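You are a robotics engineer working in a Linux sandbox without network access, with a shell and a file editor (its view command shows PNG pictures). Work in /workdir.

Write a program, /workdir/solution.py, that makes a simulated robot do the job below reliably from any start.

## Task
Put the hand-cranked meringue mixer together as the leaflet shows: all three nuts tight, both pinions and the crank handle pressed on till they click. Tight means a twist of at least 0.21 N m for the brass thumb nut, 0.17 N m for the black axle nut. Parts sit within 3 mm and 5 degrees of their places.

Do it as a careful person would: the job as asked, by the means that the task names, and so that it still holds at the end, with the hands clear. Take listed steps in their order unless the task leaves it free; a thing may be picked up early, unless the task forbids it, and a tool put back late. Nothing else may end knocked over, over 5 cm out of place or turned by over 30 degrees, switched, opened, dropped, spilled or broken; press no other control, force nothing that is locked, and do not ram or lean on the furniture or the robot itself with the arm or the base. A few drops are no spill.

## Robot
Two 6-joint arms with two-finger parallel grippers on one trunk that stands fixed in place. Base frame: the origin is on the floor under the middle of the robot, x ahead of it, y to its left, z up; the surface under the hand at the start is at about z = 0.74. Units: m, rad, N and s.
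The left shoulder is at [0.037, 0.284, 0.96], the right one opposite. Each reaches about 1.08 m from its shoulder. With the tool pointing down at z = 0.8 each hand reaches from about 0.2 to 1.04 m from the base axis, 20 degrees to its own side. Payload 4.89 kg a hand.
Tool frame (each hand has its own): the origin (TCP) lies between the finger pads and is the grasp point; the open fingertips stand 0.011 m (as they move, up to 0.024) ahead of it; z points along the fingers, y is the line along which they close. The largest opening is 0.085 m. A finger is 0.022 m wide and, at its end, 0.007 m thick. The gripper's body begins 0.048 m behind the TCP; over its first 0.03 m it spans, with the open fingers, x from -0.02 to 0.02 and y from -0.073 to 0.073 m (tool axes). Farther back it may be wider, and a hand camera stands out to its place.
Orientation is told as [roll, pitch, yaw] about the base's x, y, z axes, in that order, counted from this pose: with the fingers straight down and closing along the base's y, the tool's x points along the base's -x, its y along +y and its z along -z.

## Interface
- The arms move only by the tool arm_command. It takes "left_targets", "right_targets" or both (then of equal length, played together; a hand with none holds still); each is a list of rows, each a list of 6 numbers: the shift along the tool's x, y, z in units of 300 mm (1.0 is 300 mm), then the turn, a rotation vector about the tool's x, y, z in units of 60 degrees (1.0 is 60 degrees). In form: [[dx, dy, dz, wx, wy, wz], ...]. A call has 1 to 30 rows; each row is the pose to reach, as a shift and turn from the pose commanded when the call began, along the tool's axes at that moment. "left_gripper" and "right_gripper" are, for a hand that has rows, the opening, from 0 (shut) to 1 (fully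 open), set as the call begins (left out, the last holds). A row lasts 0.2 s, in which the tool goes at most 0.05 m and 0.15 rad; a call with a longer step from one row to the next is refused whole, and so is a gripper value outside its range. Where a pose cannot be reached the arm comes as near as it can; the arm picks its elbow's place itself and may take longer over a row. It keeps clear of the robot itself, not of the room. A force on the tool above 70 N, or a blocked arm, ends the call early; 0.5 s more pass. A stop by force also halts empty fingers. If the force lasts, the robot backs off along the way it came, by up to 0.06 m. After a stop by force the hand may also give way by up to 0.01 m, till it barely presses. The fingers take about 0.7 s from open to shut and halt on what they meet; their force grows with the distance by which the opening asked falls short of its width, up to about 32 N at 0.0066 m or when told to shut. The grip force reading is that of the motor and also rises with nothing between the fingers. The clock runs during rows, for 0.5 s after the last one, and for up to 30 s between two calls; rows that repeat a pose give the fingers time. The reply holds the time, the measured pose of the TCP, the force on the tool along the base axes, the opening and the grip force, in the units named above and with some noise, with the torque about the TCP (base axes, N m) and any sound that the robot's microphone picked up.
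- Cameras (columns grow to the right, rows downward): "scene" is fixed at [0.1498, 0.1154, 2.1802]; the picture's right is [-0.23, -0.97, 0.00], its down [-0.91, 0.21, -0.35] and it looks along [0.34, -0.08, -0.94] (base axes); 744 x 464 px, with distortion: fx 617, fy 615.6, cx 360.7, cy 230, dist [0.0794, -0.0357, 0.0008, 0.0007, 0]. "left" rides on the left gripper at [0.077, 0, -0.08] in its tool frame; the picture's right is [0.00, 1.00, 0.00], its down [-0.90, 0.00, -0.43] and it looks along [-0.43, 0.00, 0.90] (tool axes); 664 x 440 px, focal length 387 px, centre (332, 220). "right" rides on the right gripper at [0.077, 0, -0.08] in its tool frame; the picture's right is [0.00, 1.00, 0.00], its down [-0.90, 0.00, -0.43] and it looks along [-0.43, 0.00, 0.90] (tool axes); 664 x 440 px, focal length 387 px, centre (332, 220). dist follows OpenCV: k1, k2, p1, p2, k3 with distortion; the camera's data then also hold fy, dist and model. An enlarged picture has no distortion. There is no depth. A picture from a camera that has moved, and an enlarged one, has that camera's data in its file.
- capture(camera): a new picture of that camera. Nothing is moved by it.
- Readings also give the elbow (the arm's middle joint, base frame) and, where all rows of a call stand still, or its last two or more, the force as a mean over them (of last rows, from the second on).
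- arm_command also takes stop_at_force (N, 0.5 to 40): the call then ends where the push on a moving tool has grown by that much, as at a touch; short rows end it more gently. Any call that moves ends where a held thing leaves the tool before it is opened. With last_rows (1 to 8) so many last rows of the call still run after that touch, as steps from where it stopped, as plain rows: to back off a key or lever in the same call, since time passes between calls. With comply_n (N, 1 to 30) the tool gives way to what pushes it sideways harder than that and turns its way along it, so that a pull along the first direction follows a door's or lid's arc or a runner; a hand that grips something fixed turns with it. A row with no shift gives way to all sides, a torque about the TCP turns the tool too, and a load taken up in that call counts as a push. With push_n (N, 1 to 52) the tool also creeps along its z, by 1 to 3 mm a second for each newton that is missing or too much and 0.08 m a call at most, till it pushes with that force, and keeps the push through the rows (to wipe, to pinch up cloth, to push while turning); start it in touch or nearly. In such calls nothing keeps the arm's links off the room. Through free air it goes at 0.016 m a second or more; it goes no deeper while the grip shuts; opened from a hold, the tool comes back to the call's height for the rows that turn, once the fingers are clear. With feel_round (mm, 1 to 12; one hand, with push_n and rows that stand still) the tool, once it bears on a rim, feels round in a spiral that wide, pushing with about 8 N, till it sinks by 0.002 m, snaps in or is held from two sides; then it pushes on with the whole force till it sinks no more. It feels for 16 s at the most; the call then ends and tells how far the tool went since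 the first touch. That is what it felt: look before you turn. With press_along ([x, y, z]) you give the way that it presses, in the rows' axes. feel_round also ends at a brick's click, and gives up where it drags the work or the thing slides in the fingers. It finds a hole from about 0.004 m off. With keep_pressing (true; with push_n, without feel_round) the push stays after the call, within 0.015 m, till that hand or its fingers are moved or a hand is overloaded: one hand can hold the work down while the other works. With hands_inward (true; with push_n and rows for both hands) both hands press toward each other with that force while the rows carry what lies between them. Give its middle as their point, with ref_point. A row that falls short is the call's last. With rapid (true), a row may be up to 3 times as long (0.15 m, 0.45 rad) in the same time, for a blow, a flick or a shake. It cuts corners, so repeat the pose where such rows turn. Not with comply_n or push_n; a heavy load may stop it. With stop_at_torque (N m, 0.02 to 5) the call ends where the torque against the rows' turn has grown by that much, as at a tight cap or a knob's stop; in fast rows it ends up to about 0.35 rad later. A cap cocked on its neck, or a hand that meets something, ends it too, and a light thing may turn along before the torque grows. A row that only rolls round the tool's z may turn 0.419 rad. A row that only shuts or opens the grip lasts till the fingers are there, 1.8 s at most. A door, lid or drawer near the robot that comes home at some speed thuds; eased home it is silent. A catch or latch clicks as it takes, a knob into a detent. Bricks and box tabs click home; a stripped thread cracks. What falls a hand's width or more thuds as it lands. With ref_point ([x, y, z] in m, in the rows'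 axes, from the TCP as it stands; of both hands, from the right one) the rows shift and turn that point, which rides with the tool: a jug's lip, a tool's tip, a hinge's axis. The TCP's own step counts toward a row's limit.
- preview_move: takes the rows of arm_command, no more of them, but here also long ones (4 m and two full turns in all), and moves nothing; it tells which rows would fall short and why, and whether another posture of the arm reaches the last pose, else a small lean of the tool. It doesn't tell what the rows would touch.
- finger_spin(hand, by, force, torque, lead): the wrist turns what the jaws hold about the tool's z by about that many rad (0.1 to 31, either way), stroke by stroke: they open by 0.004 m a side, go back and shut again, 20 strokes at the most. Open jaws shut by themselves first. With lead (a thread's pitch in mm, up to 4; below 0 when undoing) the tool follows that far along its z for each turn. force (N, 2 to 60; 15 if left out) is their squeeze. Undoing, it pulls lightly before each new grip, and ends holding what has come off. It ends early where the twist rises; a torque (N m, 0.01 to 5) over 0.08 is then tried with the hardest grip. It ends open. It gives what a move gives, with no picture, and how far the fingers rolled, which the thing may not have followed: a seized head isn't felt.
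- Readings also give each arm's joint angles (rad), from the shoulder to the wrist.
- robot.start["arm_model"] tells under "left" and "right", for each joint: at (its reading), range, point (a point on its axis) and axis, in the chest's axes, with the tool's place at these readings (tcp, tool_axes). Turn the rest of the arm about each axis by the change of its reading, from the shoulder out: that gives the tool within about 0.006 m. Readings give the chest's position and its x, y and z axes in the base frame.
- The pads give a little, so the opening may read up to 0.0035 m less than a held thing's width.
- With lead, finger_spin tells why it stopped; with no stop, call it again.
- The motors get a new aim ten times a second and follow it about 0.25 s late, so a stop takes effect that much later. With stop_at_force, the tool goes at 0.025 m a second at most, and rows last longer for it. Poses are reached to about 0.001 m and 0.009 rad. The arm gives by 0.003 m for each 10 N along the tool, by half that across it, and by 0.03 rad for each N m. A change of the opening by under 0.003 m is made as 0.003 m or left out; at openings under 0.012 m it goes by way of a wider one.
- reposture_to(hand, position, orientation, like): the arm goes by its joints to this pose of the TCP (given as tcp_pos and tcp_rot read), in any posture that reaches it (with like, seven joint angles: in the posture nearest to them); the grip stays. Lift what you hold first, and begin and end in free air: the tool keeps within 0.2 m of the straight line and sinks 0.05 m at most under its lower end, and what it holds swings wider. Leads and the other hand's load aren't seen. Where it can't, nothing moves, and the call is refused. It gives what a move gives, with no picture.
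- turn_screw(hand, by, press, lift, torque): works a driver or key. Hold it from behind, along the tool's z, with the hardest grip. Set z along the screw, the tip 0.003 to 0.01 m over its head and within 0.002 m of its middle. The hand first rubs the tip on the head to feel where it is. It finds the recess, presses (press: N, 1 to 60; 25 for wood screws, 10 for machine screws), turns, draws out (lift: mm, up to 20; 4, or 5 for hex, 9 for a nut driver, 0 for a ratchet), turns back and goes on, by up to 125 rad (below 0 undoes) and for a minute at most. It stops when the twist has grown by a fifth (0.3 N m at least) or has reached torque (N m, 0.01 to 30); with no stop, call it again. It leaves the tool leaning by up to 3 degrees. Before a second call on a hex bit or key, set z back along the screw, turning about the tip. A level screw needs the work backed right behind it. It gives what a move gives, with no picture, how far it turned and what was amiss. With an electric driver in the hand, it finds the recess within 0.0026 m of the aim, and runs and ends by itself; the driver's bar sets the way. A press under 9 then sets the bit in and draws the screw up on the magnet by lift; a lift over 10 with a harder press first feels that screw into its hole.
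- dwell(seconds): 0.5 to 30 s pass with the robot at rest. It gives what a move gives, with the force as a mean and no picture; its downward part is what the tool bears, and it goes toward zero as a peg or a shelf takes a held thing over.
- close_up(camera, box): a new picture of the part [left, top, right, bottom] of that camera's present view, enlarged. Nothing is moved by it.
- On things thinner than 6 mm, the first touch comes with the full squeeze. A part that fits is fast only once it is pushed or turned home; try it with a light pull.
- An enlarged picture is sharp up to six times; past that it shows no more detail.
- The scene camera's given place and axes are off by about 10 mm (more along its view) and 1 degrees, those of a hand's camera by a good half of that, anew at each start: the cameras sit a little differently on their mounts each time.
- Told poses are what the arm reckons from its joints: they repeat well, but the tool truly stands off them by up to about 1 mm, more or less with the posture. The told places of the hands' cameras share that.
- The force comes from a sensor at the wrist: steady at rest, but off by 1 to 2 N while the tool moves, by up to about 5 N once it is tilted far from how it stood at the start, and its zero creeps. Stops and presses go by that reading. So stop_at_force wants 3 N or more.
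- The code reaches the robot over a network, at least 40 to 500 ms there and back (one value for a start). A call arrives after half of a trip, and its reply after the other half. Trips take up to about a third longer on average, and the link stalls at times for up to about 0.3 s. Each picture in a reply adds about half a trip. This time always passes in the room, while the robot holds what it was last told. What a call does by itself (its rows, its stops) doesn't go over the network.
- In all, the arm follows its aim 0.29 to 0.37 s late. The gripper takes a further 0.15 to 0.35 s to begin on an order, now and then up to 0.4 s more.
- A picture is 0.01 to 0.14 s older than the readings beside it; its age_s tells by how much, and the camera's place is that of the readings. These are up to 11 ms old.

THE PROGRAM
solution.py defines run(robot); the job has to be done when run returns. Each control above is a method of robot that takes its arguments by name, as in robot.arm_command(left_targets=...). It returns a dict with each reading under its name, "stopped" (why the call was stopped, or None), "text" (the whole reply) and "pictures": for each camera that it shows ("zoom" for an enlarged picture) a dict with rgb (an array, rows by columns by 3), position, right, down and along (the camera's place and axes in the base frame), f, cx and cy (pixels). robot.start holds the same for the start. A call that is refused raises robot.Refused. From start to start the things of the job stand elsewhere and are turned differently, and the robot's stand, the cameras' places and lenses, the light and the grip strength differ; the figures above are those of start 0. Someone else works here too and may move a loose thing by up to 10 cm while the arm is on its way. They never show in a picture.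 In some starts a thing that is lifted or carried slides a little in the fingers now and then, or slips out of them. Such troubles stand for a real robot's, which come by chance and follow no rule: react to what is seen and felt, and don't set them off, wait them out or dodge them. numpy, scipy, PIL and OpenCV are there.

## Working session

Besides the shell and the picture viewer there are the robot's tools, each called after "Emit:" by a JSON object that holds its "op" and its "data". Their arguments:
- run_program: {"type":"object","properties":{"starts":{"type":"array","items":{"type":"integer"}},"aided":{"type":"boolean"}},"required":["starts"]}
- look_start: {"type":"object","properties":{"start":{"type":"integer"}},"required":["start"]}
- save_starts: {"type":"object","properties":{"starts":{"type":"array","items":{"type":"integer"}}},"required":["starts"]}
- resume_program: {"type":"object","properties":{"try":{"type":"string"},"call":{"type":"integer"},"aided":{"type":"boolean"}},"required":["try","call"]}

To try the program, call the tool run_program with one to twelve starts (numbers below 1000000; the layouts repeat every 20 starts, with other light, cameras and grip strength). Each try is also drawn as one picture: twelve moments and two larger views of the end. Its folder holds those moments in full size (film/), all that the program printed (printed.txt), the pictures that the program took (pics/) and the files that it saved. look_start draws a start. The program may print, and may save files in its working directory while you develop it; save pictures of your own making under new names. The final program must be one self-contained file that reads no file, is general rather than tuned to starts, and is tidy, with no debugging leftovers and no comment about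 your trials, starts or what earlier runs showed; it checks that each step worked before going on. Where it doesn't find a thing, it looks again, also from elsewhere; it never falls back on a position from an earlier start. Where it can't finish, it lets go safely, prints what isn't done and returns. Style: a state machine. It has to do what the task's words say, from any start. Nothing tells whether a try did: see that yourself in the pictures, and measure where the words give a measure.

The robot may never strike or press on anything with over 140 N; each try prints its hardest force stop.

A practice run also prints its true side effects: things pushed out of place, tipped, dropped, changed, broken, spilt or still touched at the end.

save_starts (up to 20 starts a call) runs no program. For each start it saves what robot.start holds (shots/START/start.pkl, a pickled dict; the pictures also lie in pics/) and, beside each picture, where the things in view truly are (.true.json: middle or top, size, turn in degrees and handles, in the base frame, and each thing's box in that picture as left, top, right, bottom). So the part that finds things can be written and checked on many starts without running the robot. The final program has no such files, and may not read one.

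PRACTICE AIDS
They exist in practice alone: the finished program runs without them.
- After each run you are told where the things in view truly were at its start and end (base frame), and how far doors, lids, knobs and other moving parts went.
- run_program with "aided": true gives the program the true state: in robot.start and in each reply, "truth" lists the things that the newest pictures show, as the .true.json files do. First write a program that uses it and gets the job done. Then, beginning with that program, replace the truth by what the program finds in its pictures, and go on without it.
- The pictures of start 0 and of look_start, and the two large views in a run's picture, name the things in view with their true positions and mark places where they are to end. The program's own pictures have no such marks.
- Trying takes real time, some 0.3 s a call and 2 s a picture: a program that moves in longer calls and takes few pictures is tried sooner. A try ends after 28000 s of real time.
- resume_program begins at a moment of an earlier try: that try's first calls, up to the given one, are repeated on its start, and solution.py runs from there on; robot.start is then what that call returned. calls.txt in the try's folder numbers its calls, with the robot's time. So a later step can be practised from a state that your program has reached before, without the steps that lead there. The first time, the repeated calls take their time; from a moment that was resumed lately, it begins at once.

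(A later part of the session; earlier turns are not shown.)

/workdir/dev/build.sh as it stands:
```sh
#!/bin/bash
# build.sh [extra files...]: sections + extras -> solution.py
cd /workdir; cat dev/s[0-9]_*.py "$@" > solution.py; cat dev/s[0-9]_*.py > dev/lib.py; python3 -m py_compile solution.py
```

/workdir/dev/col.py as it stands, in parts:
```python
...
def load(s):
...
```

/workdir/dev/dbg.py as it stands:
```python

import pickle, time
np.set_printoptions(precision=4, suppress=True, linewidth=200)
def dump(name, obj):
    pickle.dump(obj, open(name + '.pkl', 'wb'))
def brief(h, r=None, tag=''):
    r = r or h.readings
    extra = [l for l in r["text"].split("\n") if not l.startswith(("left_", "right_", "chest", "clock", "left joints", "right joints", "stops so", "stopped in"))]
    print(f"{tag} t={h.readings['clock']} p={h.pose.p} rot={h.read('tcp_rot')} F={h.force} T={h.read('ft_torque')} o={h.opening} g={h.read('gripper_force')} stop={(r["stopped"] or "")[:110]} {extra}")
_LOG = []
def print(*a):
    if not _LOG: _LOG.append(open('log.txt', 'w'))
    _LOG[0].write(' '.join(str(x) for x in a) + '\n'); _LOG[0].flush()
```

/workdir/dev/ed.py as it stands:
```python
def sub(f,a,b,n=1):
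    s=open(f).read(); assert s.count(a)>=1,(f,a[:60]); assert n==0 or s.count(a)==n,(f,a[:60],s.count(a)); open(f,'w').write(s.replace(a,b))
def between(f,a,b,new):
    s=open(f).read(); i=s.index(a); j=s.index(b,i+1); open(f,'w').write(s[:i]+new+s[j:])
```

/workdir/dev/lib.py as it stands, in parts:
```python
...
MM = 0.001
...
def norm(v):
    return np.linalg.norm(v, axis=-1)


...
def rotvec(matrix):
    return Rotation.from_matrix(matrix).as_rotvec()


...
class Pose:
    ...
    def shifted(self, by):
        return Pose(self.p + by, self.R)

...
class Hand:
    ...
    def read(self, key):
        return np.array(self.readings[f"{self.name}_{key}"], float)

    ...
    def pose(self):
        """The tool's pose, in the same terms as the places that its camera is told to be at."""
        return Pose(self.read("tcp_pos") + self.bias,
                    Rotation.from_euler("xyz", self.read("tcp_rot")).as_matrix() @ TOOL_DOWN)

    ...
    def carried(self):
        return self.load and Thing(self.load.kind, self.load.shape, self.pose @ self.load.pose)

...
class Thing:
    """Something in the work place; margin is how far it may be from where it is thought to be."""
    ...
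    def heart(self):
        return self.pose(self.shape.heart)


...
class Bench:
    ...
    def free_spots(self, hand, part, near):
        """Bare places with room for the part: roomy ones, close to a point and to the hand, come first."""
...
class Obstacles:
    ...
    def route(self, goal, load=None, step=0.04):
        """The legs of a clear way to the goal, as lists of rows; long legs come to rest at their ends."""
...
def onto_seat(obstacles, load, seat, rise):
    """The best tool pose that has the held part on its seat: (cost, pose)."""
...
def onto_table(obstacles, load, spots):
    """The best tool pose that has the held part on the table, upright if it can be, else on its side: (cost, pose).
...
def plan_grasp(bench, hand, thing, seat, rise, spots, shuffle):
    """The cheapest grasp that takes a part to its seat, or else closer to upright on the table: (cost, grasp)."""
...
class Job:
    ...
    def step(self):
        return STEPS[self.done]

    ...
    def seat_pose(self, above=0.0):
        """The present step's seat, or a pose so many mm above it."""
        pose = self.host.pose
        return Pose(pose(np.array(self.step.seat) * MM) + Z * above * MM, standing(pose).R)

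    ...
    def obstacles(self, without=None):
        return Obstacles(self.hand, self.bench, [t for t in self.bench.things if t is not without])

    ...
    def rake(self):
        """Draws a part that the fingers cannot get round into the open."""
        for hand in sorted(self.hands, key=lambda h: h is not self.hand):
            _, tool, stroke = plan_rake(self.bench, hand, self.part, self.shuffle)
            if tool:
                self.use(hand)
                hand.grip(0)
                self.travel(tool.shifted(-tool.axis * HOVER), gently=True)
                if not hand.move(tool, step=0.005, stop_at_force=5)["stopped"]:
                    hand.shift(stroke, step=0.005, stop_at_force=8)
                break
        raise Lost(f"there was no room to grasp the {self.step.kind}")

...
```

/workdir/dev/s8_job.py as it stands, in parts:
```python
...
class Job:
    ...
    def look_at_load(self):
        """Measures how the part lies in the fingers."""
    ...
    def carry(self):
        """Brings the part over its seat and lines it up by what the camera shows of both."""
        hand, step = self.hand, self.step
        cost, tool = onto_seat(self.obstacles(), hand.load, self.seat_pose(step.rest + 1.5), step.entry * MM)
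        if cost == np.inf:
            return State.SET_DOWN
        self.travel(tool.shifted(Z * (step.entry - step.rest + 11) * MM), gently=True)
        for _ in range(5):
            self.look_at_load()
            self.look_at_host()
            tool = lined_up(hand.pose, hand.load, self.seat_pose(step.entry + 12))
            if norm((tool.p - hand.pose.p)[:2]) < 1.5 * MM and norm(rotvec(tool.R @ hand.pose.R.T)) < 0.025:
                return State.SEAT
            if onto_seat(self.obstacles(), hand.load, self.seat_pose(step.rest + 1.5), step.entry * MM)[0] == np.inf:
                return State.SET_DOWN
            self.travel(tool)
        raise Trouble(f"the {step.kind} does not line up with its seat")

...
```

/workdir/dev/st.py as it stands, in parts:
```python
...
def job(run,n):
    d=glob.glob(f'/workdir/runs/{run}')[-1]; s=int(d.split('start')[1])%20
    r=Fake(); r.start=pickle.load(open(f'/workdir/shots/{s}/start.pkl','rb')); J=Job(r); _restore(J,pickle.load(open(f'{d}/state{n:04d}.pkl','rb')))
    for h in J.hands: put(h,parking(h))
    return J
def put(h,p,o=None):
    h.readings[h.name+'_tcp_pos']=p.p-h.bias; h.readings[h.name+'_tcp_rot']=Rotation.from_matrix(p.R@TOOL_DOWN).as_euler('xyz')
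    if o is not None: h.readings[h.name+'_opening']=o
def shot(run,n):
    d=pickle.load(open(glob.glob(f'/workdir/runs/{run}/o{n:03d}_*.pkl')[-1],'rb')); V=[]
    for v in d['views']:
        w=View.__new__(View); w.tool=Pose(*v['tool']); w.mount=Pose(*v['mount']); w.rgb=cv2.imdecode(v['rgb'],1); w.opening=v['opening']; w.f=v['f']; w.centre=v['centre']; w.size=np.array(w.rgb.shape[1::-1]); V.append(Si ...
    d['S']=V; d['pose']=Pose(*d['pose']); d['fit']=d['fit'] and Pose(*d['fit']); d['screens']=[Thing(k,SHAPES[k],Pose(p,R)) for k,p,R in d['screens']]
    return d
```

View /workdir/runs/022_start76/film.png

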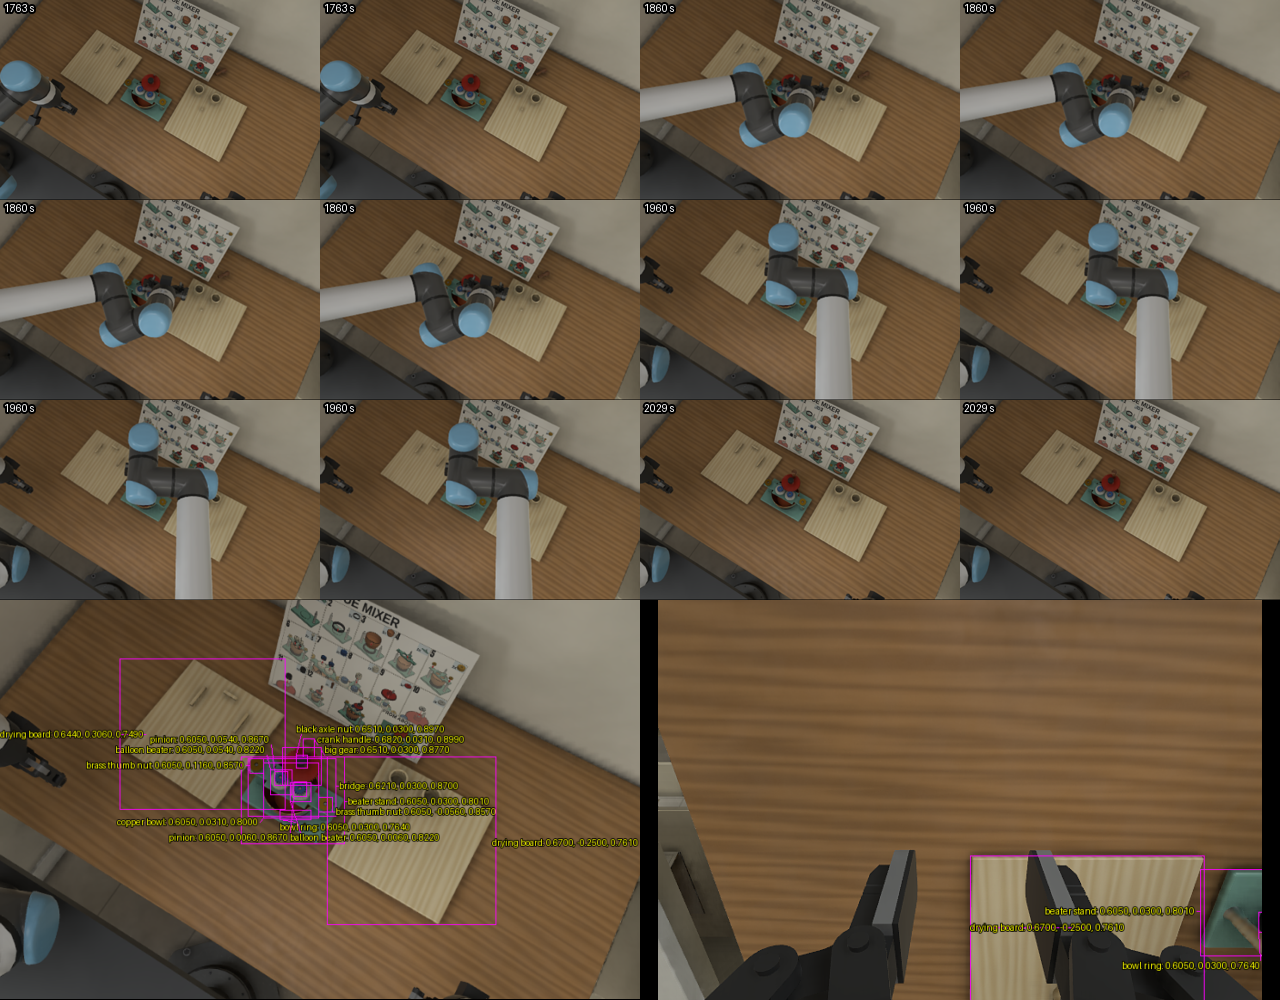

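```bash
cd /workdir/dev && ./build.sh && cat > x_low.py <<'E'
from st import *
import re,sys
for d in sorted(glob.glob('/workdir/runs/01[459]_start*'))[int(sys.argv[1])::2]:
    run=d.split('/')[-1]; log=open(d+'/log.txt').read()
    m=re.search(r'#(\d+)\] FIND handle.*\n(?:.*\n)*?\s+o(\d+)_find_handle',log)
    if not m: continue
    J=job(run,int(m[1])); B=J.bench; s=shot(run,int(m[2]))
    ps=[t for t in B.loose if t.kind=='handle']
    if not ps or not s['fit']: continue
    part=ps[0]; part.pose=s['fit']; part.margin=.0008; hand=J.hands[1]; J.hand=hand
    spots=B.free_spots(hand,part,part.heart)
    cost,g=plan_grasp(B,hand,part,J.seat_pose(J.step.rest+1.5),J.step.entry*MM,spots,lambda:0)
    if g is None: print(run,'no grasp'); continue
    put(hand,g.tool.shifted(Z*.03),.0225); hand.load=Thing('handle',part.shape,g.held); B.loose.remove(part)
    c,tool=onto_seat(J.obstacles(),hand.load,J.seat_pose(J.step.rest+1.5),J.step.entry*MM)
    if c<np.inf: goal=tool.shifted(Z*.03); how='seat'
    else:
        spots=B.free_spots(hand,hand.load,hand.carried.heart); goal=onto_table(J.obstacles(),hand.load,spots)[1].shifted(Z*.025); how='table'
    t0=time.time(); rows=sum(J.obstacles().route(goal,hand.load,.022),[])
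    H=np.array([(r@hand.load.pose)(part.shape.heart) for r in rows])
    print(run,how,part.heart.round(2)[:2],'->',H[-1].round(2)[:2],'rows',len(rows),'turn',round(norm(rotvec(goal.R@hand.pose.R.T)),1),'heights',((H[::max(1,len(H)//8),2]-B.table)*1000).round().astype(int),round(time.time()-t0),flush=True)
E
(python3 x_low.py 0 > /tmp/l0.txt 2>&1 & python3 x_low.py 1 > /tmp/l1.txt 2>&1; wait); cat /tmp/l0.txt /tmp/l1.txt
```

```text
014_start41 seat [ 0.73 -0.45] -> [ 0.69 -0.07] rows 38 turn 1.7 heights [ 65  64  61  66  90 102 150 193 214 193] 0
014_start54 seat [ 0.73 -0.46] -> [ 0.66 -0.03] rows 39 turn 1.4 heights [ 62  61  60  58  59  89 111 175 212 206] 0
014_start57 seat [ 0.65 -0.26] -> [0.64 0.1 ] rows 35 turn 2.0 heights [ 69  88  85  83  82 113 179 211 216] 0
014_start69 seat [ 0.76 -0.31] -> [0.69 0.04] rows 32 turn 1.6 heights [ 66  98  93  93 113 164 203 214] 0
015_start44 table [ 0.67 -0.42] -> [ 0.56 -0.41] rows 17 turn 1.5 heights [67 65 61 59 57 57 57 60 64] 0
015_start53 seat [ 0.81 -0.46] -> [ 0.73 -0.07] rows 41 turn 2.1 heights [ 63  63  62  60  79 111 180 212 195] 0
015_start60 seat [ 0.7  -0.35] -> [0.69 0.03] rows 47 turn 3.1 heights [ 65 138 217 215 212 210 209 210 198 193] 2
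019_start48 table [ 0.76 -0.4 ] -> [ 0.52 -0.28] rows 32 turn 2.5 heights [65 65 65 64 61 60 58 61] 0
019_start59 seat [ 0.71 -0.34] -> [0.69 0.03] rows 39 turn 2.3 heights [ 65 119 198 217 214 212 211 211 199 194] 2
019_start70 table [ 0.37 -0.41] -> [ 0.42 -0.36] rows 15 turn 1.7 heights [40 40 40 40 41 41 42 43 44 46 47 49 52 55 55] 0
019_start82 seat [ 0.84 -0.53] -> [ 0.73 -0.12] rows 40 turn 1.9 heights [ 63  62  61  58  83 131 177 215] 0
014_start52 seat [ 0.74 -0.47] -> [ 0.64 -0.02] rows 43 turn 1.6 heights [ 53  65  62  59  78  86 138 197 216] 0
014_start56 table [ 0.87 -0.4 ] -> [ 0.64 -0.35] rows 26 turn 2.4 heights [60 60 61 61 60 58 57 57 63] 0
014_start62 seat [ 0.84 -0.53] -> [ 0.73 -0.12] rows 41 turn 1.9 heights [ 63  62  61  58  83 130 176 215 194] 0
015_start43 seat [ 0.65 -0.47] -> [ 0.64 -0.02] rows 41 turn 1.8 heights [ 52  63  60  68  88 116 180 213 194] 0
015_start46 seat [ 0.75 -0.3 ] -> [0.65 0.07] rows 40 turn 1.5 heights [ 66  62  60  57  80 114 191 216] 0
015_start58 seat [ 0.79 -0.42] -> [ 0.68 -0.02] rows 77 turn 2.4 heights [ 63  58  52  55  66  64  67 146 214] 1
015_start89 seat [ 0.76 -0.31] -> [0.69 0.04] rows 30 turn 1.6 heights [ 67 100  95  92  91 109 157 188 213 215] 0
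019_start51 seat [ 0.6  -0.36] -> [ 0.65 -0.02] rows 31 turn 1.5 heights [ 67  65  60  69  83  99 135 175 210 213 195] 0
019_start63 seat [ 0.65 -0.47] -> [ 0.64 -0.02] rows 41 turn 1.8 heights [ 53  63  60  69  88 121 181 213 195] 0
019_start76 table [ 0.87 -0.4 ] -> [ 0.63 -0.35] rows 34 turn 2.7 heights [59 59 60 61 62 62 63 62 63] 1
```

```bash
cd /workdir && sed -i 's/hand.shift(stroke, step=0.005, stop_at_force=8)/hand.shift(stroke, step=0.005, stop_at_force=10)/' dev/s8_job.py && dev/build.sh dev/dbg.py dev/trace.py && awk 'length>120' dev/lib.py | head; mkdir -p dev/old8 && cp dev/s[0-9]_*.py dev/old8/; df -h /workdir | tail -1
```

```text
/dev/vda        252G  7.3G   74G   9% /
```

Emit:
{"op": "run_program", "data": {"starts": [38,61,64,65,66,67,68]}}

```text
start 38: the program ran to its end; ended at 1437 s after 452 calls; force stops 0; side effects: none; picture: runs/023_start38/film.png
truly, at the start (base frame, m): beater stand middle [0.605, -0.02, 0.801], turned -90.0 degrees; bowl ring middle [0.6, 0.185, 0.757], turned 90.0 degrees; copper bowl middle [0.529, 0.373, 0.787], turned 91.0 degrees; bridge middle [0.753, 0.129, 0.779], turned -76.0 degrees; balloon beater middle [0.714, -0.118, 0.789], turned 111.0 degrees; balloon beater middle [0.701, -0.205, 0.798], turned 19.0 degrees; spacer middle [0.57, -0.313, 0.755], turned 116.0 degrees; big gear middle [0.607, -0.411, 0.763], turned -18.0 degrees; washer middle [0.695, -0.265, 0.759], turned 90.0 degrees; brass thumb nut middle [0.679, -0.315, 0.756], turned -140.0 degrees; pinion middle [0.794, -0.12, 0.746], turned -166.0 degrees; brass thumb nut middle [0.549, -0.254, 0.756], turned 56.0 degrees; pinion middle [0.639, -0.238, 0.755], turned -167.0 degrees; black axle nut middle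 [0.811, -0.39, 0.757], turned 22.0 degrees; crank handle middle [0.79, -0.43, 0.759], turned 178.0 degrees; drying board middle [0.67, -0.3, 0.761], turned -90.0 degrees
truly, at the end (base frame, m): beater stand middle [0.605, -0.02, 0.801], turned -90.0 degrees; bowl ring middle [0.606, -0.02, 0.764], turned 135.0 degrees; copper bowl middle [0.607, -0.021, 0.8], turned 68.0 degrees; bridge middle [0.621, -0.02, 0.87], turned -90.0 degrees; balloon beater middle [0.606, -0.044, 0.822], turned 111.0 degrees; balloon beater middle [0.606, 0.004, 0.822], turned 18.0 degrees; spacer middle [0.652, -0.02, 0.856], turned 116.0 degrees; big gear middle [0.652, -0.02, 0.877], turned -88.0 degrees; washer middle [0.652, -0.019, 0.887], turned 104.0 degrees; brass thumb nut middle [0.605, 0.066, 0.857], turned -176.0 degrees; pinion middle [0.606, -0.044, 0.867], turned -121.0 degrees; brass thumb nut middle [0.605, -0.106, 0.857], turned 22.0 degrees; pinion middle [0.606, 0.004, 0.867], turned -167.0 degrees; black axle nut middle [0.651, -0.02, 0.897], turned -50.0 degrees; crank handle middle [0.683, -0.019, 0.899], turned -81.0 degrees; drying board middle [0.67, -0.3, 0.761], turned -90.0 degrees
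done 14/14 real 2216s cpu 139s [] 0

start 61: the program ran to its end; ended at 1514 s after 532 calls; force stops 0; side effects: none; picture: runs/023_start61/film.png
truly, at the start (base frame, m): beater stand middle [0.616, -0.068, 0.801], turned -88.0 degrees; bowl ring middle [0.591, 0.135, 0.757], turned 91.0 degrees; copper bowl middle [0.56, 0.342, 0.787], turned 72.0 degrees; bridge middle [0.758, 0.135, 0.785], turned 96.0 degrees; balloon beater middle [0.705, -0.253, 0.798], turned -119.0 degrees; balloon beater middle [0.553, -0.228, 0.798], turned -88.0 degrees; spacer middle [0.751, -0.18, 0.746], turned 63.0 degrees; big gear middle [0.825, -0.389, 0.761], turned 70.0 degrees; washer middle [0.695, -0.315, 0.759], turned 90.0 degrees; brass thumb nut middle [0.518, -0.293, 0.752], turned -147.0 degrees; pinion middle [0.608, -0.283, 0.755], turned -139.0 degrees; brass thumb nut middle [0.545, -0.346, 0.756], turned -174.0 degrees; pinion middle [0.614, -0.342, 0.755], turned -4.0 degrees; black axle nut middle [0.607, -0.474, 0.757], turned 110.0 degrees; crank handle middle [0.735, -0.442, 0.759], turned -36.0 degrees; drying board middle [0.67, -0.35, 0.761], turned -90.0 degrees
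truly, at the end (base frame, m): beater stand middle [0.616, -0.068, 0.801], turned -88.0 degrees; bowl ring middle [0.617, -0.069, 0.764], turned 135.0 degrees; copper bowl middle [0.618, -0.069, 0.8], turned 50.0 degrees; bridge middle [0.632, -0.067, 0.87], turned -89.0 degrees; balloon beater middle [0.615, -0.043, 0.822], turned -119.0 degrees; balloon beater middle [0.617, -0.091, 0.822], turned -88.0 degrees; spacer middle [0.662, -0.066, 0.856], turned -12.0 degrees; big gear middle [0.662, -0.067, 0.877], turned -87.0 degrees; washer middle [0.662, -0.066, 0.887], turned 89.0 degrees; brass thumb nut middle [0.614, 0.018, 0.857], turned -161.0 degrees; pinion middle [0.617, -0.091, 0.867], turned -110.0 degrees; brass thumb nut middle [0.618, -0.154, 0.857], turned 169.0 degrees; pinion middle [0.615, -0.043, 0.867], turned -20.0 degrees; black axle nut middle [0.662, -0.067, 0.897], turned 98.0 degrees; crank handle middle [0.693, -0.065, 0.899], turned -66.0 degrees; drying board middle [0.67, -0.35, 0.761], turned -90.0 degrees
done 14/14 real 2405s cpu 183s ['4:carry: the thumb nut does not line up with its seat', '4:carry: the thumb nut does not line up with its seat', '4:carry: the thumb nut does not line up with its seat'] 3

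start 64: the program ran to its end; ended at 1602 s after 474 calls; force stops 0; side effects: none; picture: runs/023_start64/film.png
truly, at the start (base frame, m): beater stand middle [0.557, -0.015, 0.801], turned -89.0 degrees; bowl ring middle [0.55, 0.185, 0.757], turned 90.0 degrees; copper bowl middle [0.513, 0.364, 0.787], turned -126.0 degrees; bridge middle [0.708, 0.217, 0.787], turned 76.0 degrees; balloon beater middle [0.67, -0.112, 0.789], turned 44.0 degrees; balloon beater middle [0.609, -0.323, 0.798], turned -19.0 degrees; spacer middle [0.595, -0.174, 0.755], turned -164.0 degrees; big gear middle [0.472, -0.393, 0.763], turned -87.0 degrees; washer middle [0.624, -0.27, 0.759], turned 92.0 degrees; brass thumb nut middle [0.524, -0.176, 0.756], turned -27.0 degrees; pinion middle [0.664, -0.283, 0.755], turned 111.0 degrees; brass thumb nut middle [0.508, -0.325, 0.756], turned -174.0 degrees; pinion middle [0.703, -0.259, 0.755], turned -180.0 degrees; black axle nut middle [0.738, -0.436, 0.757], turned -66.0 degrees; crank handle middle [0.667, -0.422, 0.759], turned 178.0 degrees; drying board middle [0.62, 0.26, 0.749], turned -90.0 degrees
truly, at the end (base frame, m): beater stand middle [0.557, -0.015, 0.801], turned -89.0 degrees; bowl ring middle [0.557, -0.014, 0.764], turned 61.0 degrees; copper bowl middle [0.557, -0.014, 0.8], turned -149.0 degrees; bridge middle [0.573, -0.014, 0.87], turned -89.0 degrees; balloon beater middle [0.557, 0.01, 0.822], turned 38.0 degrees; balloon beater middle [0.558, -0.038, 0.822], turned -15.0 degrees; spacer middle [0.603, -0.013, 0.856], turned -148.0 degrees; big gear middle [0.603, -0.013, 0.877], turned -87.0 degrees; brass thumb nut middle [0.559, -0.101, 0.857], turned -62.0 degrees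; pinion middle [0.557, 0.01, 0.867], turned 140.0 degrees; brass thumb nut middle [0.555, 0.071, 0.857], turned 139.0 degrees; pinion middle [0.558, -0.038, 0.867], turned 151.0 degrees; black axle nut middle [0.603, -0.013, 0.897], turned -80.0 degrees; crank handle middle [0.634, -0.012, 0.899], turned -45.0 degrees; drying board middle [0.6, -0.306, 0.761], turned -88.0 degrees; drying board middle [0.62, 0.26, 0.749], turned -90.0 degrees
done 14/14 real 2468s cpu 169s [] 0

start 65: the program ran to its end; ended at 1748 s after 560 calls; force stops 0; side effects: none; picture: runs/023_start65/film.png
truly, at the start (base frame, m): beater stand middle [0.632, -0.014, 0.801], turned -86.0 degrees; bowl ring middle [0.547, 0.213, 0.757], turned 53.0 degrees; copper bowl middle [0.578, 0.39, 0.787], turned 149.0 degrees; bridge middle [0.74, 0.274, 0.786], turned -86.0 degrees; balloon beater middle [0.765, -0.21, 0.798], turned 90.0 degrees; balloon beater middle [0.765, -0.295, 0.798], turned 90.0 degrees; spacer middle [0.679, -0.141, 0.75], turned -2.0 degrees; big gear middle [0.526, -0.439, 0.762], turned -81.0 degrees; washer middle [0.695, -0.265, 0.759], turned 90.0 degrees; brass thumb nut middle [0.519, -0.216, 0.753], turned 58.0 degrees; pinion middle [0.597, -0.166, 0.755], turned 90.0 degrees; brass thumb nut middle [0.707, -0.215, 0.756], turned -167.0 degrees; pinion middle [0.524, -0.146, 0.746], turned 167.0 degrees; black axle nut middle [0.599, -0.449, 0.753], turned 10.0 degrees; crank handle middle [0.705, -0.374, 0.759], turned -129.0 degrees; drying board middle [0.67, -0.3, 0.761], turned -90.0 degrees
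truly, at the end (base frame, m): beater stand middle [0.632, -0.014, 0.801], turned -86.0 degrees; bowl ring middle [0.632, -0.013, 0.764], turned 30.0 degrees; copper bowl middle [0.632, -0.012, 0.8], turned 132.0 degrees; bridge middle [0.648, -0.013, 0.87], turned -86.0 degrees; balloon beater middle [0.632, 0.01, 0.822], turned 89.0 degrees; balloon beater middle [0.635, -0.038, 0.822], turned 90.0 degrees; big gear middle [0.678, -0.011, 0.877], turned -86.0 degrees; brass thumb nut middle [0.627, 0.072, 0.857], turned 27.0 degrees; pinion middle [0.635, -0.038, 0.867], turned 120.0 degrees; brass thumb nut middle [0.638, -0.1, 0.857], turned -176.0 degrees; pinion middle [0.632, 0.01, 0.867], turned -118.0 degrees; black axle nut middle [0.678, -0.011, 0.897], turned 93.0 degrees; crank handle middle [0.709, -0.009, 0.899], turned 0.0 degrees; drying board middle [0.66, 0.268, 0.749], turned -86.0 degrees; drying board middle [0.67, -0.3, 0.761], turned -90.0 degrees
done 14/14 real 2754s cpu 368s ['1:carry: the bowl slipped out of the fingers'] 1

start 66: the program ran to its end; ended at 1535 s after 457 calls; force stops 0; side effects: none; picture: runs/023_start66/film.png
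truly, at the start (base frame, m): beater stand middle [0.569, 0.077, 0.801], turned -93.0 degrees; bowl ring middle [0.54, 0.264, 0.757], turned -13.0 degrees; copper bowl middle [0.547, 0.446, 0.787], turned 84.0 degrees; bridge middle [0.682, 0.37, 0.786], turned -87.0 degrees; balloon beater middle [0.715, -0.114, 0.798], turned 91.0 degrees; balloon beater middle [0.485, -0.085, 0.798], turned 72.0 degrees; spacer middle [0.63, -0.084, 0.755], turned 97.0 degrees; big gear middle [0.472, -0.319, 0.762], turned 116.0 degrees; washer middle [0.646, -0.17, 0.759], turned 91.0 degrees; brass thumb nut middle [0.657, -0.222, 0.756], turned 16.0 degrees; pinion middle [0.72, -0.022, 0.746], turned 116.0 degrees; brass thumb nut middle [0.575, -0.133, 0.756], turned 147.0 degrees; pinion middle [0.588, -0.203, 0.755], turned -79.0 degrees; black axle nut middle [0.692, -0.292, 0.757], turned -34.0 degrees; crank handle middle [0.755, -0.299, 0.759], turned -30.0 degrees; drying board middle [0.621, -0.205, 0.761], turned -89.0 degrees
truly, at the end (base frame, m): beater stand middle [0.569, 0.077, 0.801], turned -93.0 degrees; bowl ring middle [0.568, 0.077, 0.764], turned 24.0 degrees; copper bowl middle [0.569, 0.077, 0.8], turned 107.0 degrees; bridge middle [0.585, 0.076, 0.87], turned -93.0 degrees; balloon beater middle [0.57, 0.1, 0.822], turned 91.0 degrees; balloon beater middle [0.568, 0.053, 0.822], turned 73.0 degrees; spacer middle [0.614, 0.074, 0.856], turned 96.0 degrees; big gear middle [0.615, 0.074, 0.877], turned -91.0 degrees; washer middle [0.614, 0.075, 0.887], turned 91.0 degrees; brass thumb nut middle [0.572, 0.163, 0.857], turned 3.0 degrees; pinion middle [0.568, 0.053, 0.867], turned 148.0 degrees; brass thumb nut middle [0.565, -0.009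, 0.857], turned 140.0 degrees; pinion middle [0.57, 0.1, 0.867], turned -94.0 degrees; black axle nut middle [0.615, 0.074, 0.897], turned -77.0 degrees; crank handle middle [0.646, 0.073, 0.899], turned -63.0 degrees; drying board middle [0.601, 0.366, 0.749], turned -87.0 degrees
done 14/14 real 2286s cpu 129s [] 0

start 67: the program ran to its end; ended at 1570 s after 508 calls; force stops 0; side effects: none; picture: runs/023_start67/film.png
truly, at the start (base frame, m): beater stand middle [0.605, -0.02, 0.801], turned -90.0 degrees; bowl ring middle [0.737, 0.164, 0.757], turned 93.0 degrees; copper bowl middle [0.547, 0.371, 0.787], turned 164.0 degrees; bridge middle [0.788, 0.321, 0.782], turned -5.0 degrees; balloon beater middle [0.683, -0.319, 0.798], turned 163.0 degrees; balloon beater middle [0.809, -0.281, 0.798], turned -87.0 degrees; spacer middle [0.727, -0.149, 0.746], turned 112.0 degrees; big gear middle [0.537, -0.366, 0.763], turned 35.0 degrees; washer middle [0.695, -0.265, 0.759], turned 90.0 degrees; brass thumb nut middle [0.64, -0.153, 0.751], turned -60.0 degrees; pinion middle [0.801, -0.126, 0.746], turned 125.0 degrees; brass thumb nut middle [0.548, -0.186, 0.756], turned -133.0 degrees; pinion middle [0.753, -0.258, 0.755], turned -19.0 degrees; black axle nut middle [0.78, -0.448, 0.753], turned 68.0 degrees; crank handle middle [0.91, -0.379, 0.75], turned -4.0 degrees; drying board middle [0.67, -0.3, 0.761], turned -90.0 degrees
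truly, at the end (base frame, m): beater stand middle [0.605, -0.02, 0.801], turned -90.0 degrees; bowl ring middle [0.605, -0.02, 0.764], turned 47.0 degrees; copper bowl middle [0.606, -0.021, 0.8], turned -174.0 degrees; bridge middle [0.621, -0.02, 0.87], turned -90.0 degrees; balloon beater middle [0.605, -0.044, 0.822], turned 164.0 degrees; balloon beater middle [0.605, 0.004, 0.822], turned -87.0 degrees; spacer middle [0.652, -0.02, 0.856], turned 21.0 degrees; big gear middle [0.651, -0.02, 0.877], turned -90.0 degrees; washer middle [0.651, -0.019, 0.887], turned 90.0 degrees; brass thumb nut middle [0.605, 0.066, 0.857], turned 51.0 degrees; pinion middle [0.605, -0.044, 0.867], turned 125.0 degrees; brass thumb nut middle [0.605, -0.106, 0.857], turned -149.0 degrees; pinion middle [0.605, 0.004, 0.867], turned 55.0 degrees; black axle nut middle [0.651, -0.02, 0.897], turned -34.0 degrees; crank handle middle [0.682, -0.02, 0.899], turned 105.0 degrees; drying board middle [0.664, 0.287, 0.749], turned -87.0 degrees
done 14/14 real 2574s cpu 352s ['4:find: no clear way for the right hand to [ 0.548 -0.257  0.92 ]'] 1

start 68: the program ran to its end; ended at 1966 s after 677 calls; force stops 0; side effects: none; picture: runs/023_start68/film.png
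truly, at the start (base frame, m): beater stand middle [0.563, -0.025, 0.801], turned -90.0 degrees; bowl ring middle [0.562, 0.162, 0.757], turned -165.0 degrees; copper bowl middle [0.469, 0.335, 0.787], turned 70.0 degrees; bridge middle [0.688, 0.255, 0.786], turned -91.0 degrees; balloon beater middle [0.693, -0.215, 0.798], turned 90.0 degrees; balloon beater middle [0.692, -0.3, 0.798], turned 90.0 degrees; spacer middle [0.657, -0.116, 0.746], turned 20.0 degrees; big gear middle [0.514, -0.453, 0.762], turned -65.0 degrees; washer middle [0.623, -0.27, 0.759], turned 90.0 degrees; brass thumb nut middle [0.469, -0.216, 0.756], turned 123.0 degrees; pinion middle [0.725, -0.145, 0.746], turned -160.0 degrees; brass thumb nut middle [0.477, -0.286, 0.756], turned 136.0 degrees; pinion middle [0.586, -0.252, 0.755], turned 174.0 degrees; black axle nut middle [0.529, -0.337, 0.757], turned 160.0 degrees; crank handle middle [0.757, -0.405, 0.754], turned 132.0 degrees; drying board middle [0.597, -0.305, 0.761], turned -90.0 degrees
truly, at the end (base frame, m): beater stand middle [0.563, -0.025, 0.801], turned -90.0 degrees; bowl ring middle [0.563, -0.026, 0.764], turned -119.0 degrees; copper bowl middle [0.564, -0.025, 0.8], turned 104.0 degrees; bridge middle [0.579, -0.026, 0.87], turned -90.0 degrees; balloon beater middle [0.564, -0.002, 0.822], turned 90.0 degrees; balloon beater middle [0.563, -0.05, 0.822], turned 90.0 degrees; big gear middle [0.609, -0.026, 0.877], turned -90.0 degrees; brass thumb nut middle [0.562, -0.111, 0.857], turned 118.0 degrees; pinion middle [0.563, -0.05, 0.867], turned 155.0 degrees; brass thumb nut middle [0.563, 0.061, 0.857], turned 171.0 degrees; pinion middle [0.564, -0.002, 0.867], turned 174.0 degrees; black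 axle nut middle [0.609, -0.026, 0.897], turned 146.0 degrees; crank handle middle [0.64, -0.026, 0.899], turned -175.0 degrees; drying board middle [0.597, -0.305, 0.761], turned -90.0 degrees; drying board middle [0.607, 0.257, 0.749], turned -91.0 degrees
done 14/14 real 2853s cpu 273s ['1:carry: the left hand was stopped on its way: stopped in row 4 (left', '4:pick: the thumb nut slipped out of the fingers', '10:carry: the gear slipped out of the fingers'] 3
```

```bash
cd /workdir; grep -n "" runs/023_start61/log.txt | sed -n '/FIND thumb nut (4)/,/TIGHTEN thumb nut (4)/p' | cut -c1-200 | head -70
```

```text
85:[497s #160] FIND thumb nut (4) right
86:    o036_find_thumbnut s=0.87 c=0.91 n=386 at=[519.4, -292.8, 751.3] tilt=46 d=[-0.0, -0.0, 0.1]
87:    grasp right pitch=27 lean=19 yaw=2 h=[15.0, 6.0] o=0.043000000000000003 cpu=11
88:[506s #165] PICK thumb nut (4) right
89:    #167 arm_command {'stop_at_force': np.float64(10.532227605546854)} p=[492.1, -293.9, 816.6] F=[-1.6, 1.0, -0.1] o=0.0432  
90:    o038_ref_thumbnut s=0.90 c=0.92 n=201 d=[-0.6, -0.1, 1.0] r=[-0.3, -1.2, -0.3]
91:    #170 arm_command {'stop_at_force': 5} p=[507.9, -293.1, 773.4] F=[-1.5, 0.6, 0.4] o=0.0432  
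92:    o039_hand_thumbnut s=0.71 c=0.84 n=176 d=[-1.2, 0.1, -0.0] r=[0.2, -3.7, -0.6] heart=[-4.3, 0.1, 24.8] pitch=30.4 o=0.0267
93:[532s #173] CARRY thumb nut (4) right
94:    #176 arm_command {'stop_at_force': np.float64(7.012192534867461)} p=[621.9, 18.9, 906.3] F=[0.8, -1.0, -0.1] o=0.0267   load=[-0.0, 0.6, 16.4]
95:    o040_hand_thumbnut s=0.78 c=0.79 n=181 d=[-0.5, 0.1, -0.4] r=[0.1, -0.4, -1.2] heart=[-3.7, 0.2, 24.4] pitch=27.1 o=0.0267
96:    o041_ref_stand s=0.77 c=0.82 n=82 d=[1.2, 0.5, -0.1] r=[-0.0, -0.0, -0.3]
97:    o042_hand_thumbnut s=0.80 c=0.81 n=178 d=[-1.1, 0.0, -0.1] r=[0.7, -3.3, -0.4] heart=[-4.3, 0.1, 24.7] pitch=30.1 o=0.0267
98:    o043_ref_stand s=0.85 c=0.86 n=44 d=[-0.2, 0.4, -0.0] r=[-0.0, 0.0, 0.2]
99:    o044_hand_thumbnut s=0.77 c=0.78 n=180 d=[-0.5, 0.1, -0.5] r=[0.5, -0.3, -0.8] heart=[-3.6, 0.1, 24.3] pitch=27.0 o=0.0267
100:    o045_ref_stand s=0.79 c=0.85 n=65 d=[0.2, -0.2, -0.0] r=[-0.0, -0.0, -0.2]
101:    o046_hand_thumbnut s=0.77 c=0.82 n=178 d=[-1.1, 0.0, -0.1] r=[0.6, -3.4, -0.3] heart=[-4.3, 0.1, 24.7] pitch=30.1 o=0.0267
102:    o047_ref_stand s=0.93 c=0.87 n=38 d=[-0.7, 0.1, -0.0] r=[0.0, 0.0, -0.0]
103:    o048_hand_thumbnut s=0.73 c=0.78 n=180 d=[-0.5, 0.1, -0.5] r=[0.2, -0.4, -0.9] heart=[-3.6, 0.1, 24.3] pitch=27.1 o=0.0267
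104:    o049_ref_stand s=0.76 c=0.84 n=69 d=[0.6, 0.1, -0.0] r=[0.0, -0.0, -0.0]
105:  !! Trouble the thumb nut does not line up with its seat
106:[554s #191] RECOVER thumb nut (4) right
107:Trying again: the thumb nut does not line up with its seat.
108:[556s #192] CARRY thumb nut (4) right
109:    #193 arm_command {'stop_at_force': np.float64(7.043621113922271)} p=[622.6, 19.2, 905.7] F=[0.2, -0.3, 0.2] o=0.0267   load=[0.2, 0.0, 16.2]
110:    o050_hand_thumbnut s=0.79 c=0.83 n=178 d=[-1.1, 0.0, -0.1] r=[0.4, -3.4, -0.2] heart=[-4.3, 0.1, 24.7] pitch=30.2 o=0.0267
111:    o051_ref_stand s=0.91 c=0.87 n=37 d=[-0.7, -0.0, -0.0] r=[0.0, 0.0, 0.0]
112:    o052_hand_thumbnut s=0.76 c=0.79 n=180 d=[-0.5, 0.1, -0.4] r=[0.4, -0.5, -0.8] heart=[-3.6, 0.1, 24.3] pitch=27.2 o=0.0267
113:    o053_ref_stand s=0.80 c=0.86 n=65 d=[0.6, -0.0, -0.0] r=[0.0, -0.0, -0.0]
114:    o054_hand_thumbnut s=0.76 c=0.82 n=178 d=[-1.1, 0.1, -0.1] r=[0.4, -3.4, -0.3] heart=[-4.3, 0.1, 24.7] pitch=30.2 o=0.0267
115:    o055_ref_stand s=0.90 c=0.92 n=38 d=[-0.9, -0.2, -0.0] r=[0.0, 0.0, 0.0]
116:    o056_hand_thumbnut s=0.74 c=0.78 n=179 d=[-0.5, 0.1, -0.4] r=[0.2, -0.4, -0.9] heart=[-3.6, 0.1, 24.4] pitch=27.2 o=0.0267
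117:    o057_ref_stand s=0.79 c=0.85 n=66 d=[0.9, 0.1, -0.0] r=[0.0, -0.0, -0.0]
118:    o058_hand_thumbnut s=0.78 c=0.81 n=178 d=[-1.1, 0.0, -0.1] r=[0.7, -3.3, -0.5] heart=[-4.3, 0.0, 24.7] pitch=30.0 o=0.0267
119:    o059_ref_stand s=0.86 c=0.84 n=44 d=[-0.3, 0.3, -0.0] r=[-0.0, 0.0, 0.3]
120:  !! Trouble the thumb nut does not line up with its seat
121:[570s #208] RECOVER thumb nut (4) right
122:Trying again: the thumb nut does not line up with its seat.
123:[572s #209] CARRY thumb nut (4) right
124:    #210 arm_command {'stop_at_force': np.float64(7.016283232254065)} p=[622.8, 18.7, 905.8] F=[0.4, -0.6, 0.5] o=0.0267   load=[0.3, -0.4, 16.3]
125:    o060_hand_thumbnut s=0.74 c=0.78 n=180 d=[-0.6, 0.1, -0.4] r=[0.0, -0.7, -0.9] heart=[-3.7, 0.2, 24.4] pitch=27.5 o=0.0267
126:    o061_ref_stand s=0.80 c=0.86 n=66 d=[0.3, -0.2, -0.1] r=[-0.0, -0.0, -0.3]
127:    o062_hand_thumbnut s=0.77 c=0.81 n=178 d=[-1.1, 0.0, -0.1] r=[0.6, -3.4, -0.5] heart=[-4.3, 0.1, 24.7] pitch=30.1 o=0.0267
128:    o063_ref_stand s=0.89 c=0.89 n=38 d=[-0.9, 0.0, -0.0] r=[-0.0, 0.0, 0.0]
129:    o064_hand_thumbnut s=0.74 c=0.79 n=180 d=[-0.7, 0.2, -0.3] r=[0.1, -1.5, -1.4] heart=[-3.9, 0.2, 24.5] pitch=28.2 o=0.0267
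130:    o065_ref_stand s=0.79 c=0.86 n=71 d=[0.9, 0.1, -0.1] r=[-0.0, -0.0, -0.1]
131:    o066_hand_thumbnut s=0.78 c=0.82 n=178 d=[-1.1, 0.0, -0.1] r=[0.7, -3.3, -0.4] heart=[-4.3, 0.0, 24.7] pitch=30.0 o=0.0267
132:    o067_ref_stand s=0.82 c=0.87 n=62 d=[-0.1, -0.0, -0.1] r=[-0.0, -0.0, 0.0]
133:    o068_hand_thumbnut s=0.76 c=0.79 n=181 d=[-0.5, 0.1, -0.4] r=[0.4, -0.3, -0.8] heart=[-3.6, 0.1, 24.4] pitch=27.0 o=0.0267
134:    o069_ref_stand s=0.82 c=0.83 n=68 d=[0.2, -0.2, -0.1] r=[-0.0, -0.0, 0.0]
135:  !! Trouble the thumb nut does not line up with its seat
136:[585s #225] RECOVER thumb nut (4) right
137:Trying again: the thumb nut does not line up with its seat.
138:[587s #226] SET_DOWN thumb nut (4) right
139:    #228 arm_command {'stop_at_force': np.float64(7.003943447599948)} p=[428.1, -100.3, 796.5] F=[0.6, -0.5, -0.2] o=0.0267   load=[-194.4, -119.1, -92.6]
140:    o070_hand_thumbnut s=0.84 c=0.85 n=181 d=[-0.2, 0.1, -0.8] r=[0.5, -0.7, -0.8] heart=[-3.4, 0.1, 24.0] pitch=27.4 o=0.0267
141:    #231 arm_command {'stop_at_force': 4} p=[428.4, -100.0, 769.7] F=[0.6, -0.3, 1.1] o=0.0267 stopped in row 7 (right hand): the force on the tool changed by as muc  load=[-194.4, -118.8, -119.0]
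142:[602s #233] FIND thumb nut (4) right
143:    o071_find_thumbnut s=0.86 c=0.79 n=406 at=[420.4, -99.7, 747.2] tilt=1 d=[0.1, 0.1, 0.0]
144:    grasp right pitch=0 lean=1 yaw=-15 h=[10.7, 6.0] o=0.043000000000000003 cpu=2
145:[612s #238] PICK thumb nut (4) right
146:    #240 arm_command {'stop_at_force': np.float64(8.202660278891166)} p=[418.9, -100.4, 813.2] F=[-0.9, 0.3, 0.2] o=0.0432  
147:    o073_ref_thumbnut s=0.91 c=0.80 n=198 d=[-0.4, -0.1, 0.3] r=[-0.0, 0.0, -0.0]
148:    #243 arm_command {'stop_at_force': 5} p=[419.7, -99.0, 768.3] F=[-0.5, 0.3, 0.2] o=0.0432  
149:    o074_hand_thumbnut s=0.90 c=0.64 n=162 d=[-0.3, 0.1, 0.0] r=[0.2, 0.1, 0.4] heart=[-0.6, 0.1, 21.5] pitch=-0.1 o=0.0289
150:[630s #246] CARRY thumb nut (4) right
151:    #248 arm_command {'stop_at_force': np.float64(7.021877705090967)} p=[614.3, 18.8, 903.6] F=[-0.3, 0.1, -0.3] o=0.0289   load=[0.3, 0.0, 16.3]
152:    o075_hand_thumbnut s=0.88 c=0.86 n=159 d=[-0.2, 0.1, 0.0] r=[0.0, 0.4, 0.0] heart=[-0.5, 0.1, 21.5] pitch=-0.4 o=0.0289
153:    o076_ref_stand s=0.84 c=0.84 n=73 d=[0.5, -0.3, 0.0] r=[0.0, 0.0, -0.2]
154:[638s #250] SEAT thumb nut (4) right
```

```bash
cd /workdir && sed -n '/FIND bowl/,/FIND bridge/p' runs/023_start68/log.txt | cut -c1-220 | head -40; echo; sed -n '/FIND thumb nut (4)/,/CARRY thumb nut (4)/p' runs/023_start67/log.txt | cut -c1-220 | head -40
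```

```text
[178s #67] FIND bowl (1) left
    o010_find_bowl s=0.75 c=0.91 n=824 at=[469.2, 334.0, 787.1] tilt=0 d=[-0.6, -0.3, 2.8]
    grasp left pitch=0 lean=0 yaw=-0 h=[67.0, 10.0] o=0.018000000000000002 cpu=3
[189s #72] PICK bowl (1) left
    #74 arm_command {'stop_at_force': np.float64(8.721000609071506)} p=[469.8, 394.3, 875.0] F=[1.0, 0.1, 0.3] o=0.018  
    o012_ref_bowl s=0.80 c=0.92 n=364 d=[0.1, 0.1, -0.1] r=[0.3, -0.0, -0.0]
    #77 arm_command {'stop_at_force': 5} p=[469.1, 394.6, 830.6] F=[0.8, 0.0, 0.0] o=0.018  
    o013_hand_bowl s=0.52 c=0.80 n=250 d=[-1.1, -0.0, 1.0] r=[0.1, -0.6, -0.6] heart=[-2.1, -58.6, 49.8] pitch=0.8 o=0.0048
[206s #80] CARRY bowl (1) left
    #83 arm_command {'stop_at_force': np.float64(7.054302738258778)} p=[538.2, 29.7, 871.6] F=[0.9, 0.2, -2.6] o=0.0048 stopped in row 4 (left hand): the force on the tool changed by as much  load=[-0.4, 0.2, 27.0]
  !! Lost the left hand was stopped on its way: stopped in row 4 (left hand): the force on the tool changed by as much as was asked; the commanded pose now lies on the row's line, as far along as the tool got
[219s #83] RECOVER bowl (1) left
Trying again: the left hand was stopped on its way: stopped in row 4 (left hand): the force on the tool changed by as much as was asked; the commanded pose now lies on the row's line, as far along as the tool got.
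[221s #84] SET_DOWN bowl (1) left
    #86 arm_command {'stop_at_force': np.float64(7.095683205286243)} p=[502.6, 278.4, 856.6] F=[0.7, -0.4, -1.9] o=0.0048   load=[-59.7, 243.5, 12.1]
    o014_hand_bowl s=0.57 c=0.82 n=246 d=[-0.8, 0.6, -0.1] r=[0.5, 0.1, -0.9] heart=[-1.8, -58.0, 48.7] pitch=0.1 o=0.0048
    #89 arm_command {'stop_at_force': 4} p=[502.5, 278.8, 843.9] F=[1.2, 0.1, 0.0] o=0.0048 stopped in row 3 (left hand): the force on the tool changed by as much  load=[-58.7, 244.8, 0.3]
[238s #91] SURVEY bowl (1) left
    table 0.7402 [[0.2, -0.76], [0.99, 0.72]] [[-0.1, -0.2, -0.2], [0.0, 0.2, 0.0]] stand [562.5, -25.8, 740.2] -0.2 [('bridge', [671.7, 254.7]), ('bowl', [502.7, 218.1]), ('gear', [514.5, -451.1]), ('beater', [692.2, -3
[309s #132] FIND bowl (1) right
    o015_find_bowl s=0.78 c=0.86 n=822 at=[502.4, 218.6, 786.8] tilt=0 d=[-0.4, 0.5, 1.8]
    grasp left pitch=0 lean=0 yaw=-15 h=[67.0, 10.0] o=0.018000000000000002 cpu=3
[345s #138] PICK bowl (1) left
    #140 arm_command {'stop_at_force': np.float64(8.208068078013987)} p=[518.0, 276.6, 874.4] F=[0.7, 0.3, 0.2] o=0.018  
    o017_ref_bowl s=0.78 c=0.84 n=363 d=[-0.3, 0.1, 0.7] r=[0.4, -0.1, -0.0]
    #143 arm_command {'stop_at_force': 5} p=[516.9, 276.8, 829.9] F=[0.7, 0.3, 0.5] o=0.018  
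    o018_hand_bowl s=0.78 c=0.82 n=241 d=[-0.2, 1.1, -0.9] r=[0.3, -0.7, 0.2] heart=[-1.0, -57.4, 47.1] pitch=0.5 o=0.004
[362s #146] CARRY bowl (1) left
    #148 arm_command {'stop_at_force': np.float64(7.052732997433059)} p=[539.2, 28.8, 865.4] F=[0.9, 0.7, -1.7] o=0.0036   load=[-0.1, 0.1, 22.7]
    o019_hand_bowl s=0.75 c=0.74 n=243 d=[1.0, 1.1, 0.5] r=[-0.5, 0.2, 0.8] heart=[0.1, -57.4, 48.5] pitch=-0.4 o=0.0036
    o020_ref_stand s=0.66 c=0.84 n=207 d=[0.7, 0.3, -0.2] r=[-0.0, -0.0, 0.1]
[372s #150] SEAT bowl (1) left
    #153 arm_command {'stop_at_force': 4} p=[540.0, 30.0, 844.3] F=[0.5, 0.3, -1.9] o=0.0036 stopped in row 6 (left hand): the force on the tool changed by as much  load=[0.3, 0.2, 1.2]
[381s #155] CHECK bowl (1) left
[381s #155] FIND bowl (1) left
    o021_find_bowl s=0.73 c=0.73 n=824 at=[563.7, -25.5, 799.8] tilt=0 d=[0.5, 0.0, -0.2]
[388s #160] ADVANCE bowl (1) left
[388s #160] FIND bridge (2) left

[484s #159] FIND thumb nut (4) right
    o036_find_thumbnut s=0.87 c=0.83 n=405 at=[640.0, -151.1, 751.9] tilt=44 d=[-0.4, 0.4, -1.6]
    grasp right pitch=63 lean=19 yaw=-90 h=[15.0, 6.0] o=0.043000000000000003 cpu=68
[491s #164] PICK thumb nut (4) right
    #167 arm_command {'stop_at_force': np.float64(7.008695115303319)} p=[639.9, -165.4, 816.7] F=[0.2, -1.3, 0.6] o=0.0432  
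    o038_ref_thumbnut s=0.91 c=0.56 n=191 d=[0.2, -0.4, 0.4] r=[0.0, -0.2, -0.1]
    #170 arm_command {'stop_at_force': 5} p=[640.9, -151.1, 774.4] F=[-0.3, -1.3, 0.2] o=0.0432  
    o039_hand_thumbnut s=0.86 c=0.85 n=149 d=[0.2, 0.4, 0.0] r=[1.8, 1.0, -0.2] heart=[-7.9, 0.4, 21.3] pitch=62.1 o=0.0269
[536s #173] CARRY thumb nut (4) right
[565s #180] FIND thumb nut (4) right
  !! Trouble no clear way for the right hand to [ 0.548 -0.257  0.92 ]
[567s #181] RECOVER thumb nut (4) right
Trying again: no clear way for the right hand to [ 0.548 -0.257  0.92 ].
[572s #183] FIND thumb nut (4) right
    o041_find_thumbnut s=0.73 c=0.89 n=410 at=[588.3, -218.7, 756.1] tilt=2 d=[0.0, -0.4, -0.1]
    grasp right pitch=0 lean=2 yaw=-15 h=[10.7, 6.0] o=0.043000000000000003 cpu=5
[580s #188] PICK thumb nut (4) right
    #190 arm_command {'stop_at_force': np.float64(8.29830443642598)} p=[586.7, -218.0, 822.5] F=[-0.2, -0.6, 0.1] o=0.0432  
    o043_ref_thumbnut s=0.81 c=0.87 n=204 d=[-0.2, 0.3, 0.3] r=[0.1, 1.1, -0.1]
    #193 arm_command {'stop_at_force': 5} p=[587.7, -218.0, 777.5] F=[0.0, -1.0, 0.1] o=0.0432  
    o044_hand_thumbnut s=0.90 c=0.88 n=132 d=[0.1, 0.5, -1.3] r=[0.4, 1.7, 22.1] heart=[0.3, 0.5, 20.4] pitch=-1.9 o=0.0269
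[601s #196] CARRY thumb nut (4) right
```

```bash
cd /workdir/dev && cat > a.py <<'E'
from ed import *
f='s8_job.py'
sub(f,'''        for _ in range(5):
            self.look_at_load()''','''        for tolerance in (0.025, 0.025, 0.04, 0.06, 0.06):
            self.look_at_load()''')
sub(f,'norm(rotvec(tool.R @ hand.pose.R.T)) < 0.025:','norm(rotvec(tool.R @ hand.pose.R.T)) < tolerance:')
E
python3 a.py && cd .. && dev/build.sh dev/dbg.py dev/trace.py; grep -h "cpu=" runs/023*/log.txt | sed 's/.*cpu=//' | sort -n | tail -8 | tr '\n' ' '
```

```text
23 37 39 40 55 68 78 102 
```

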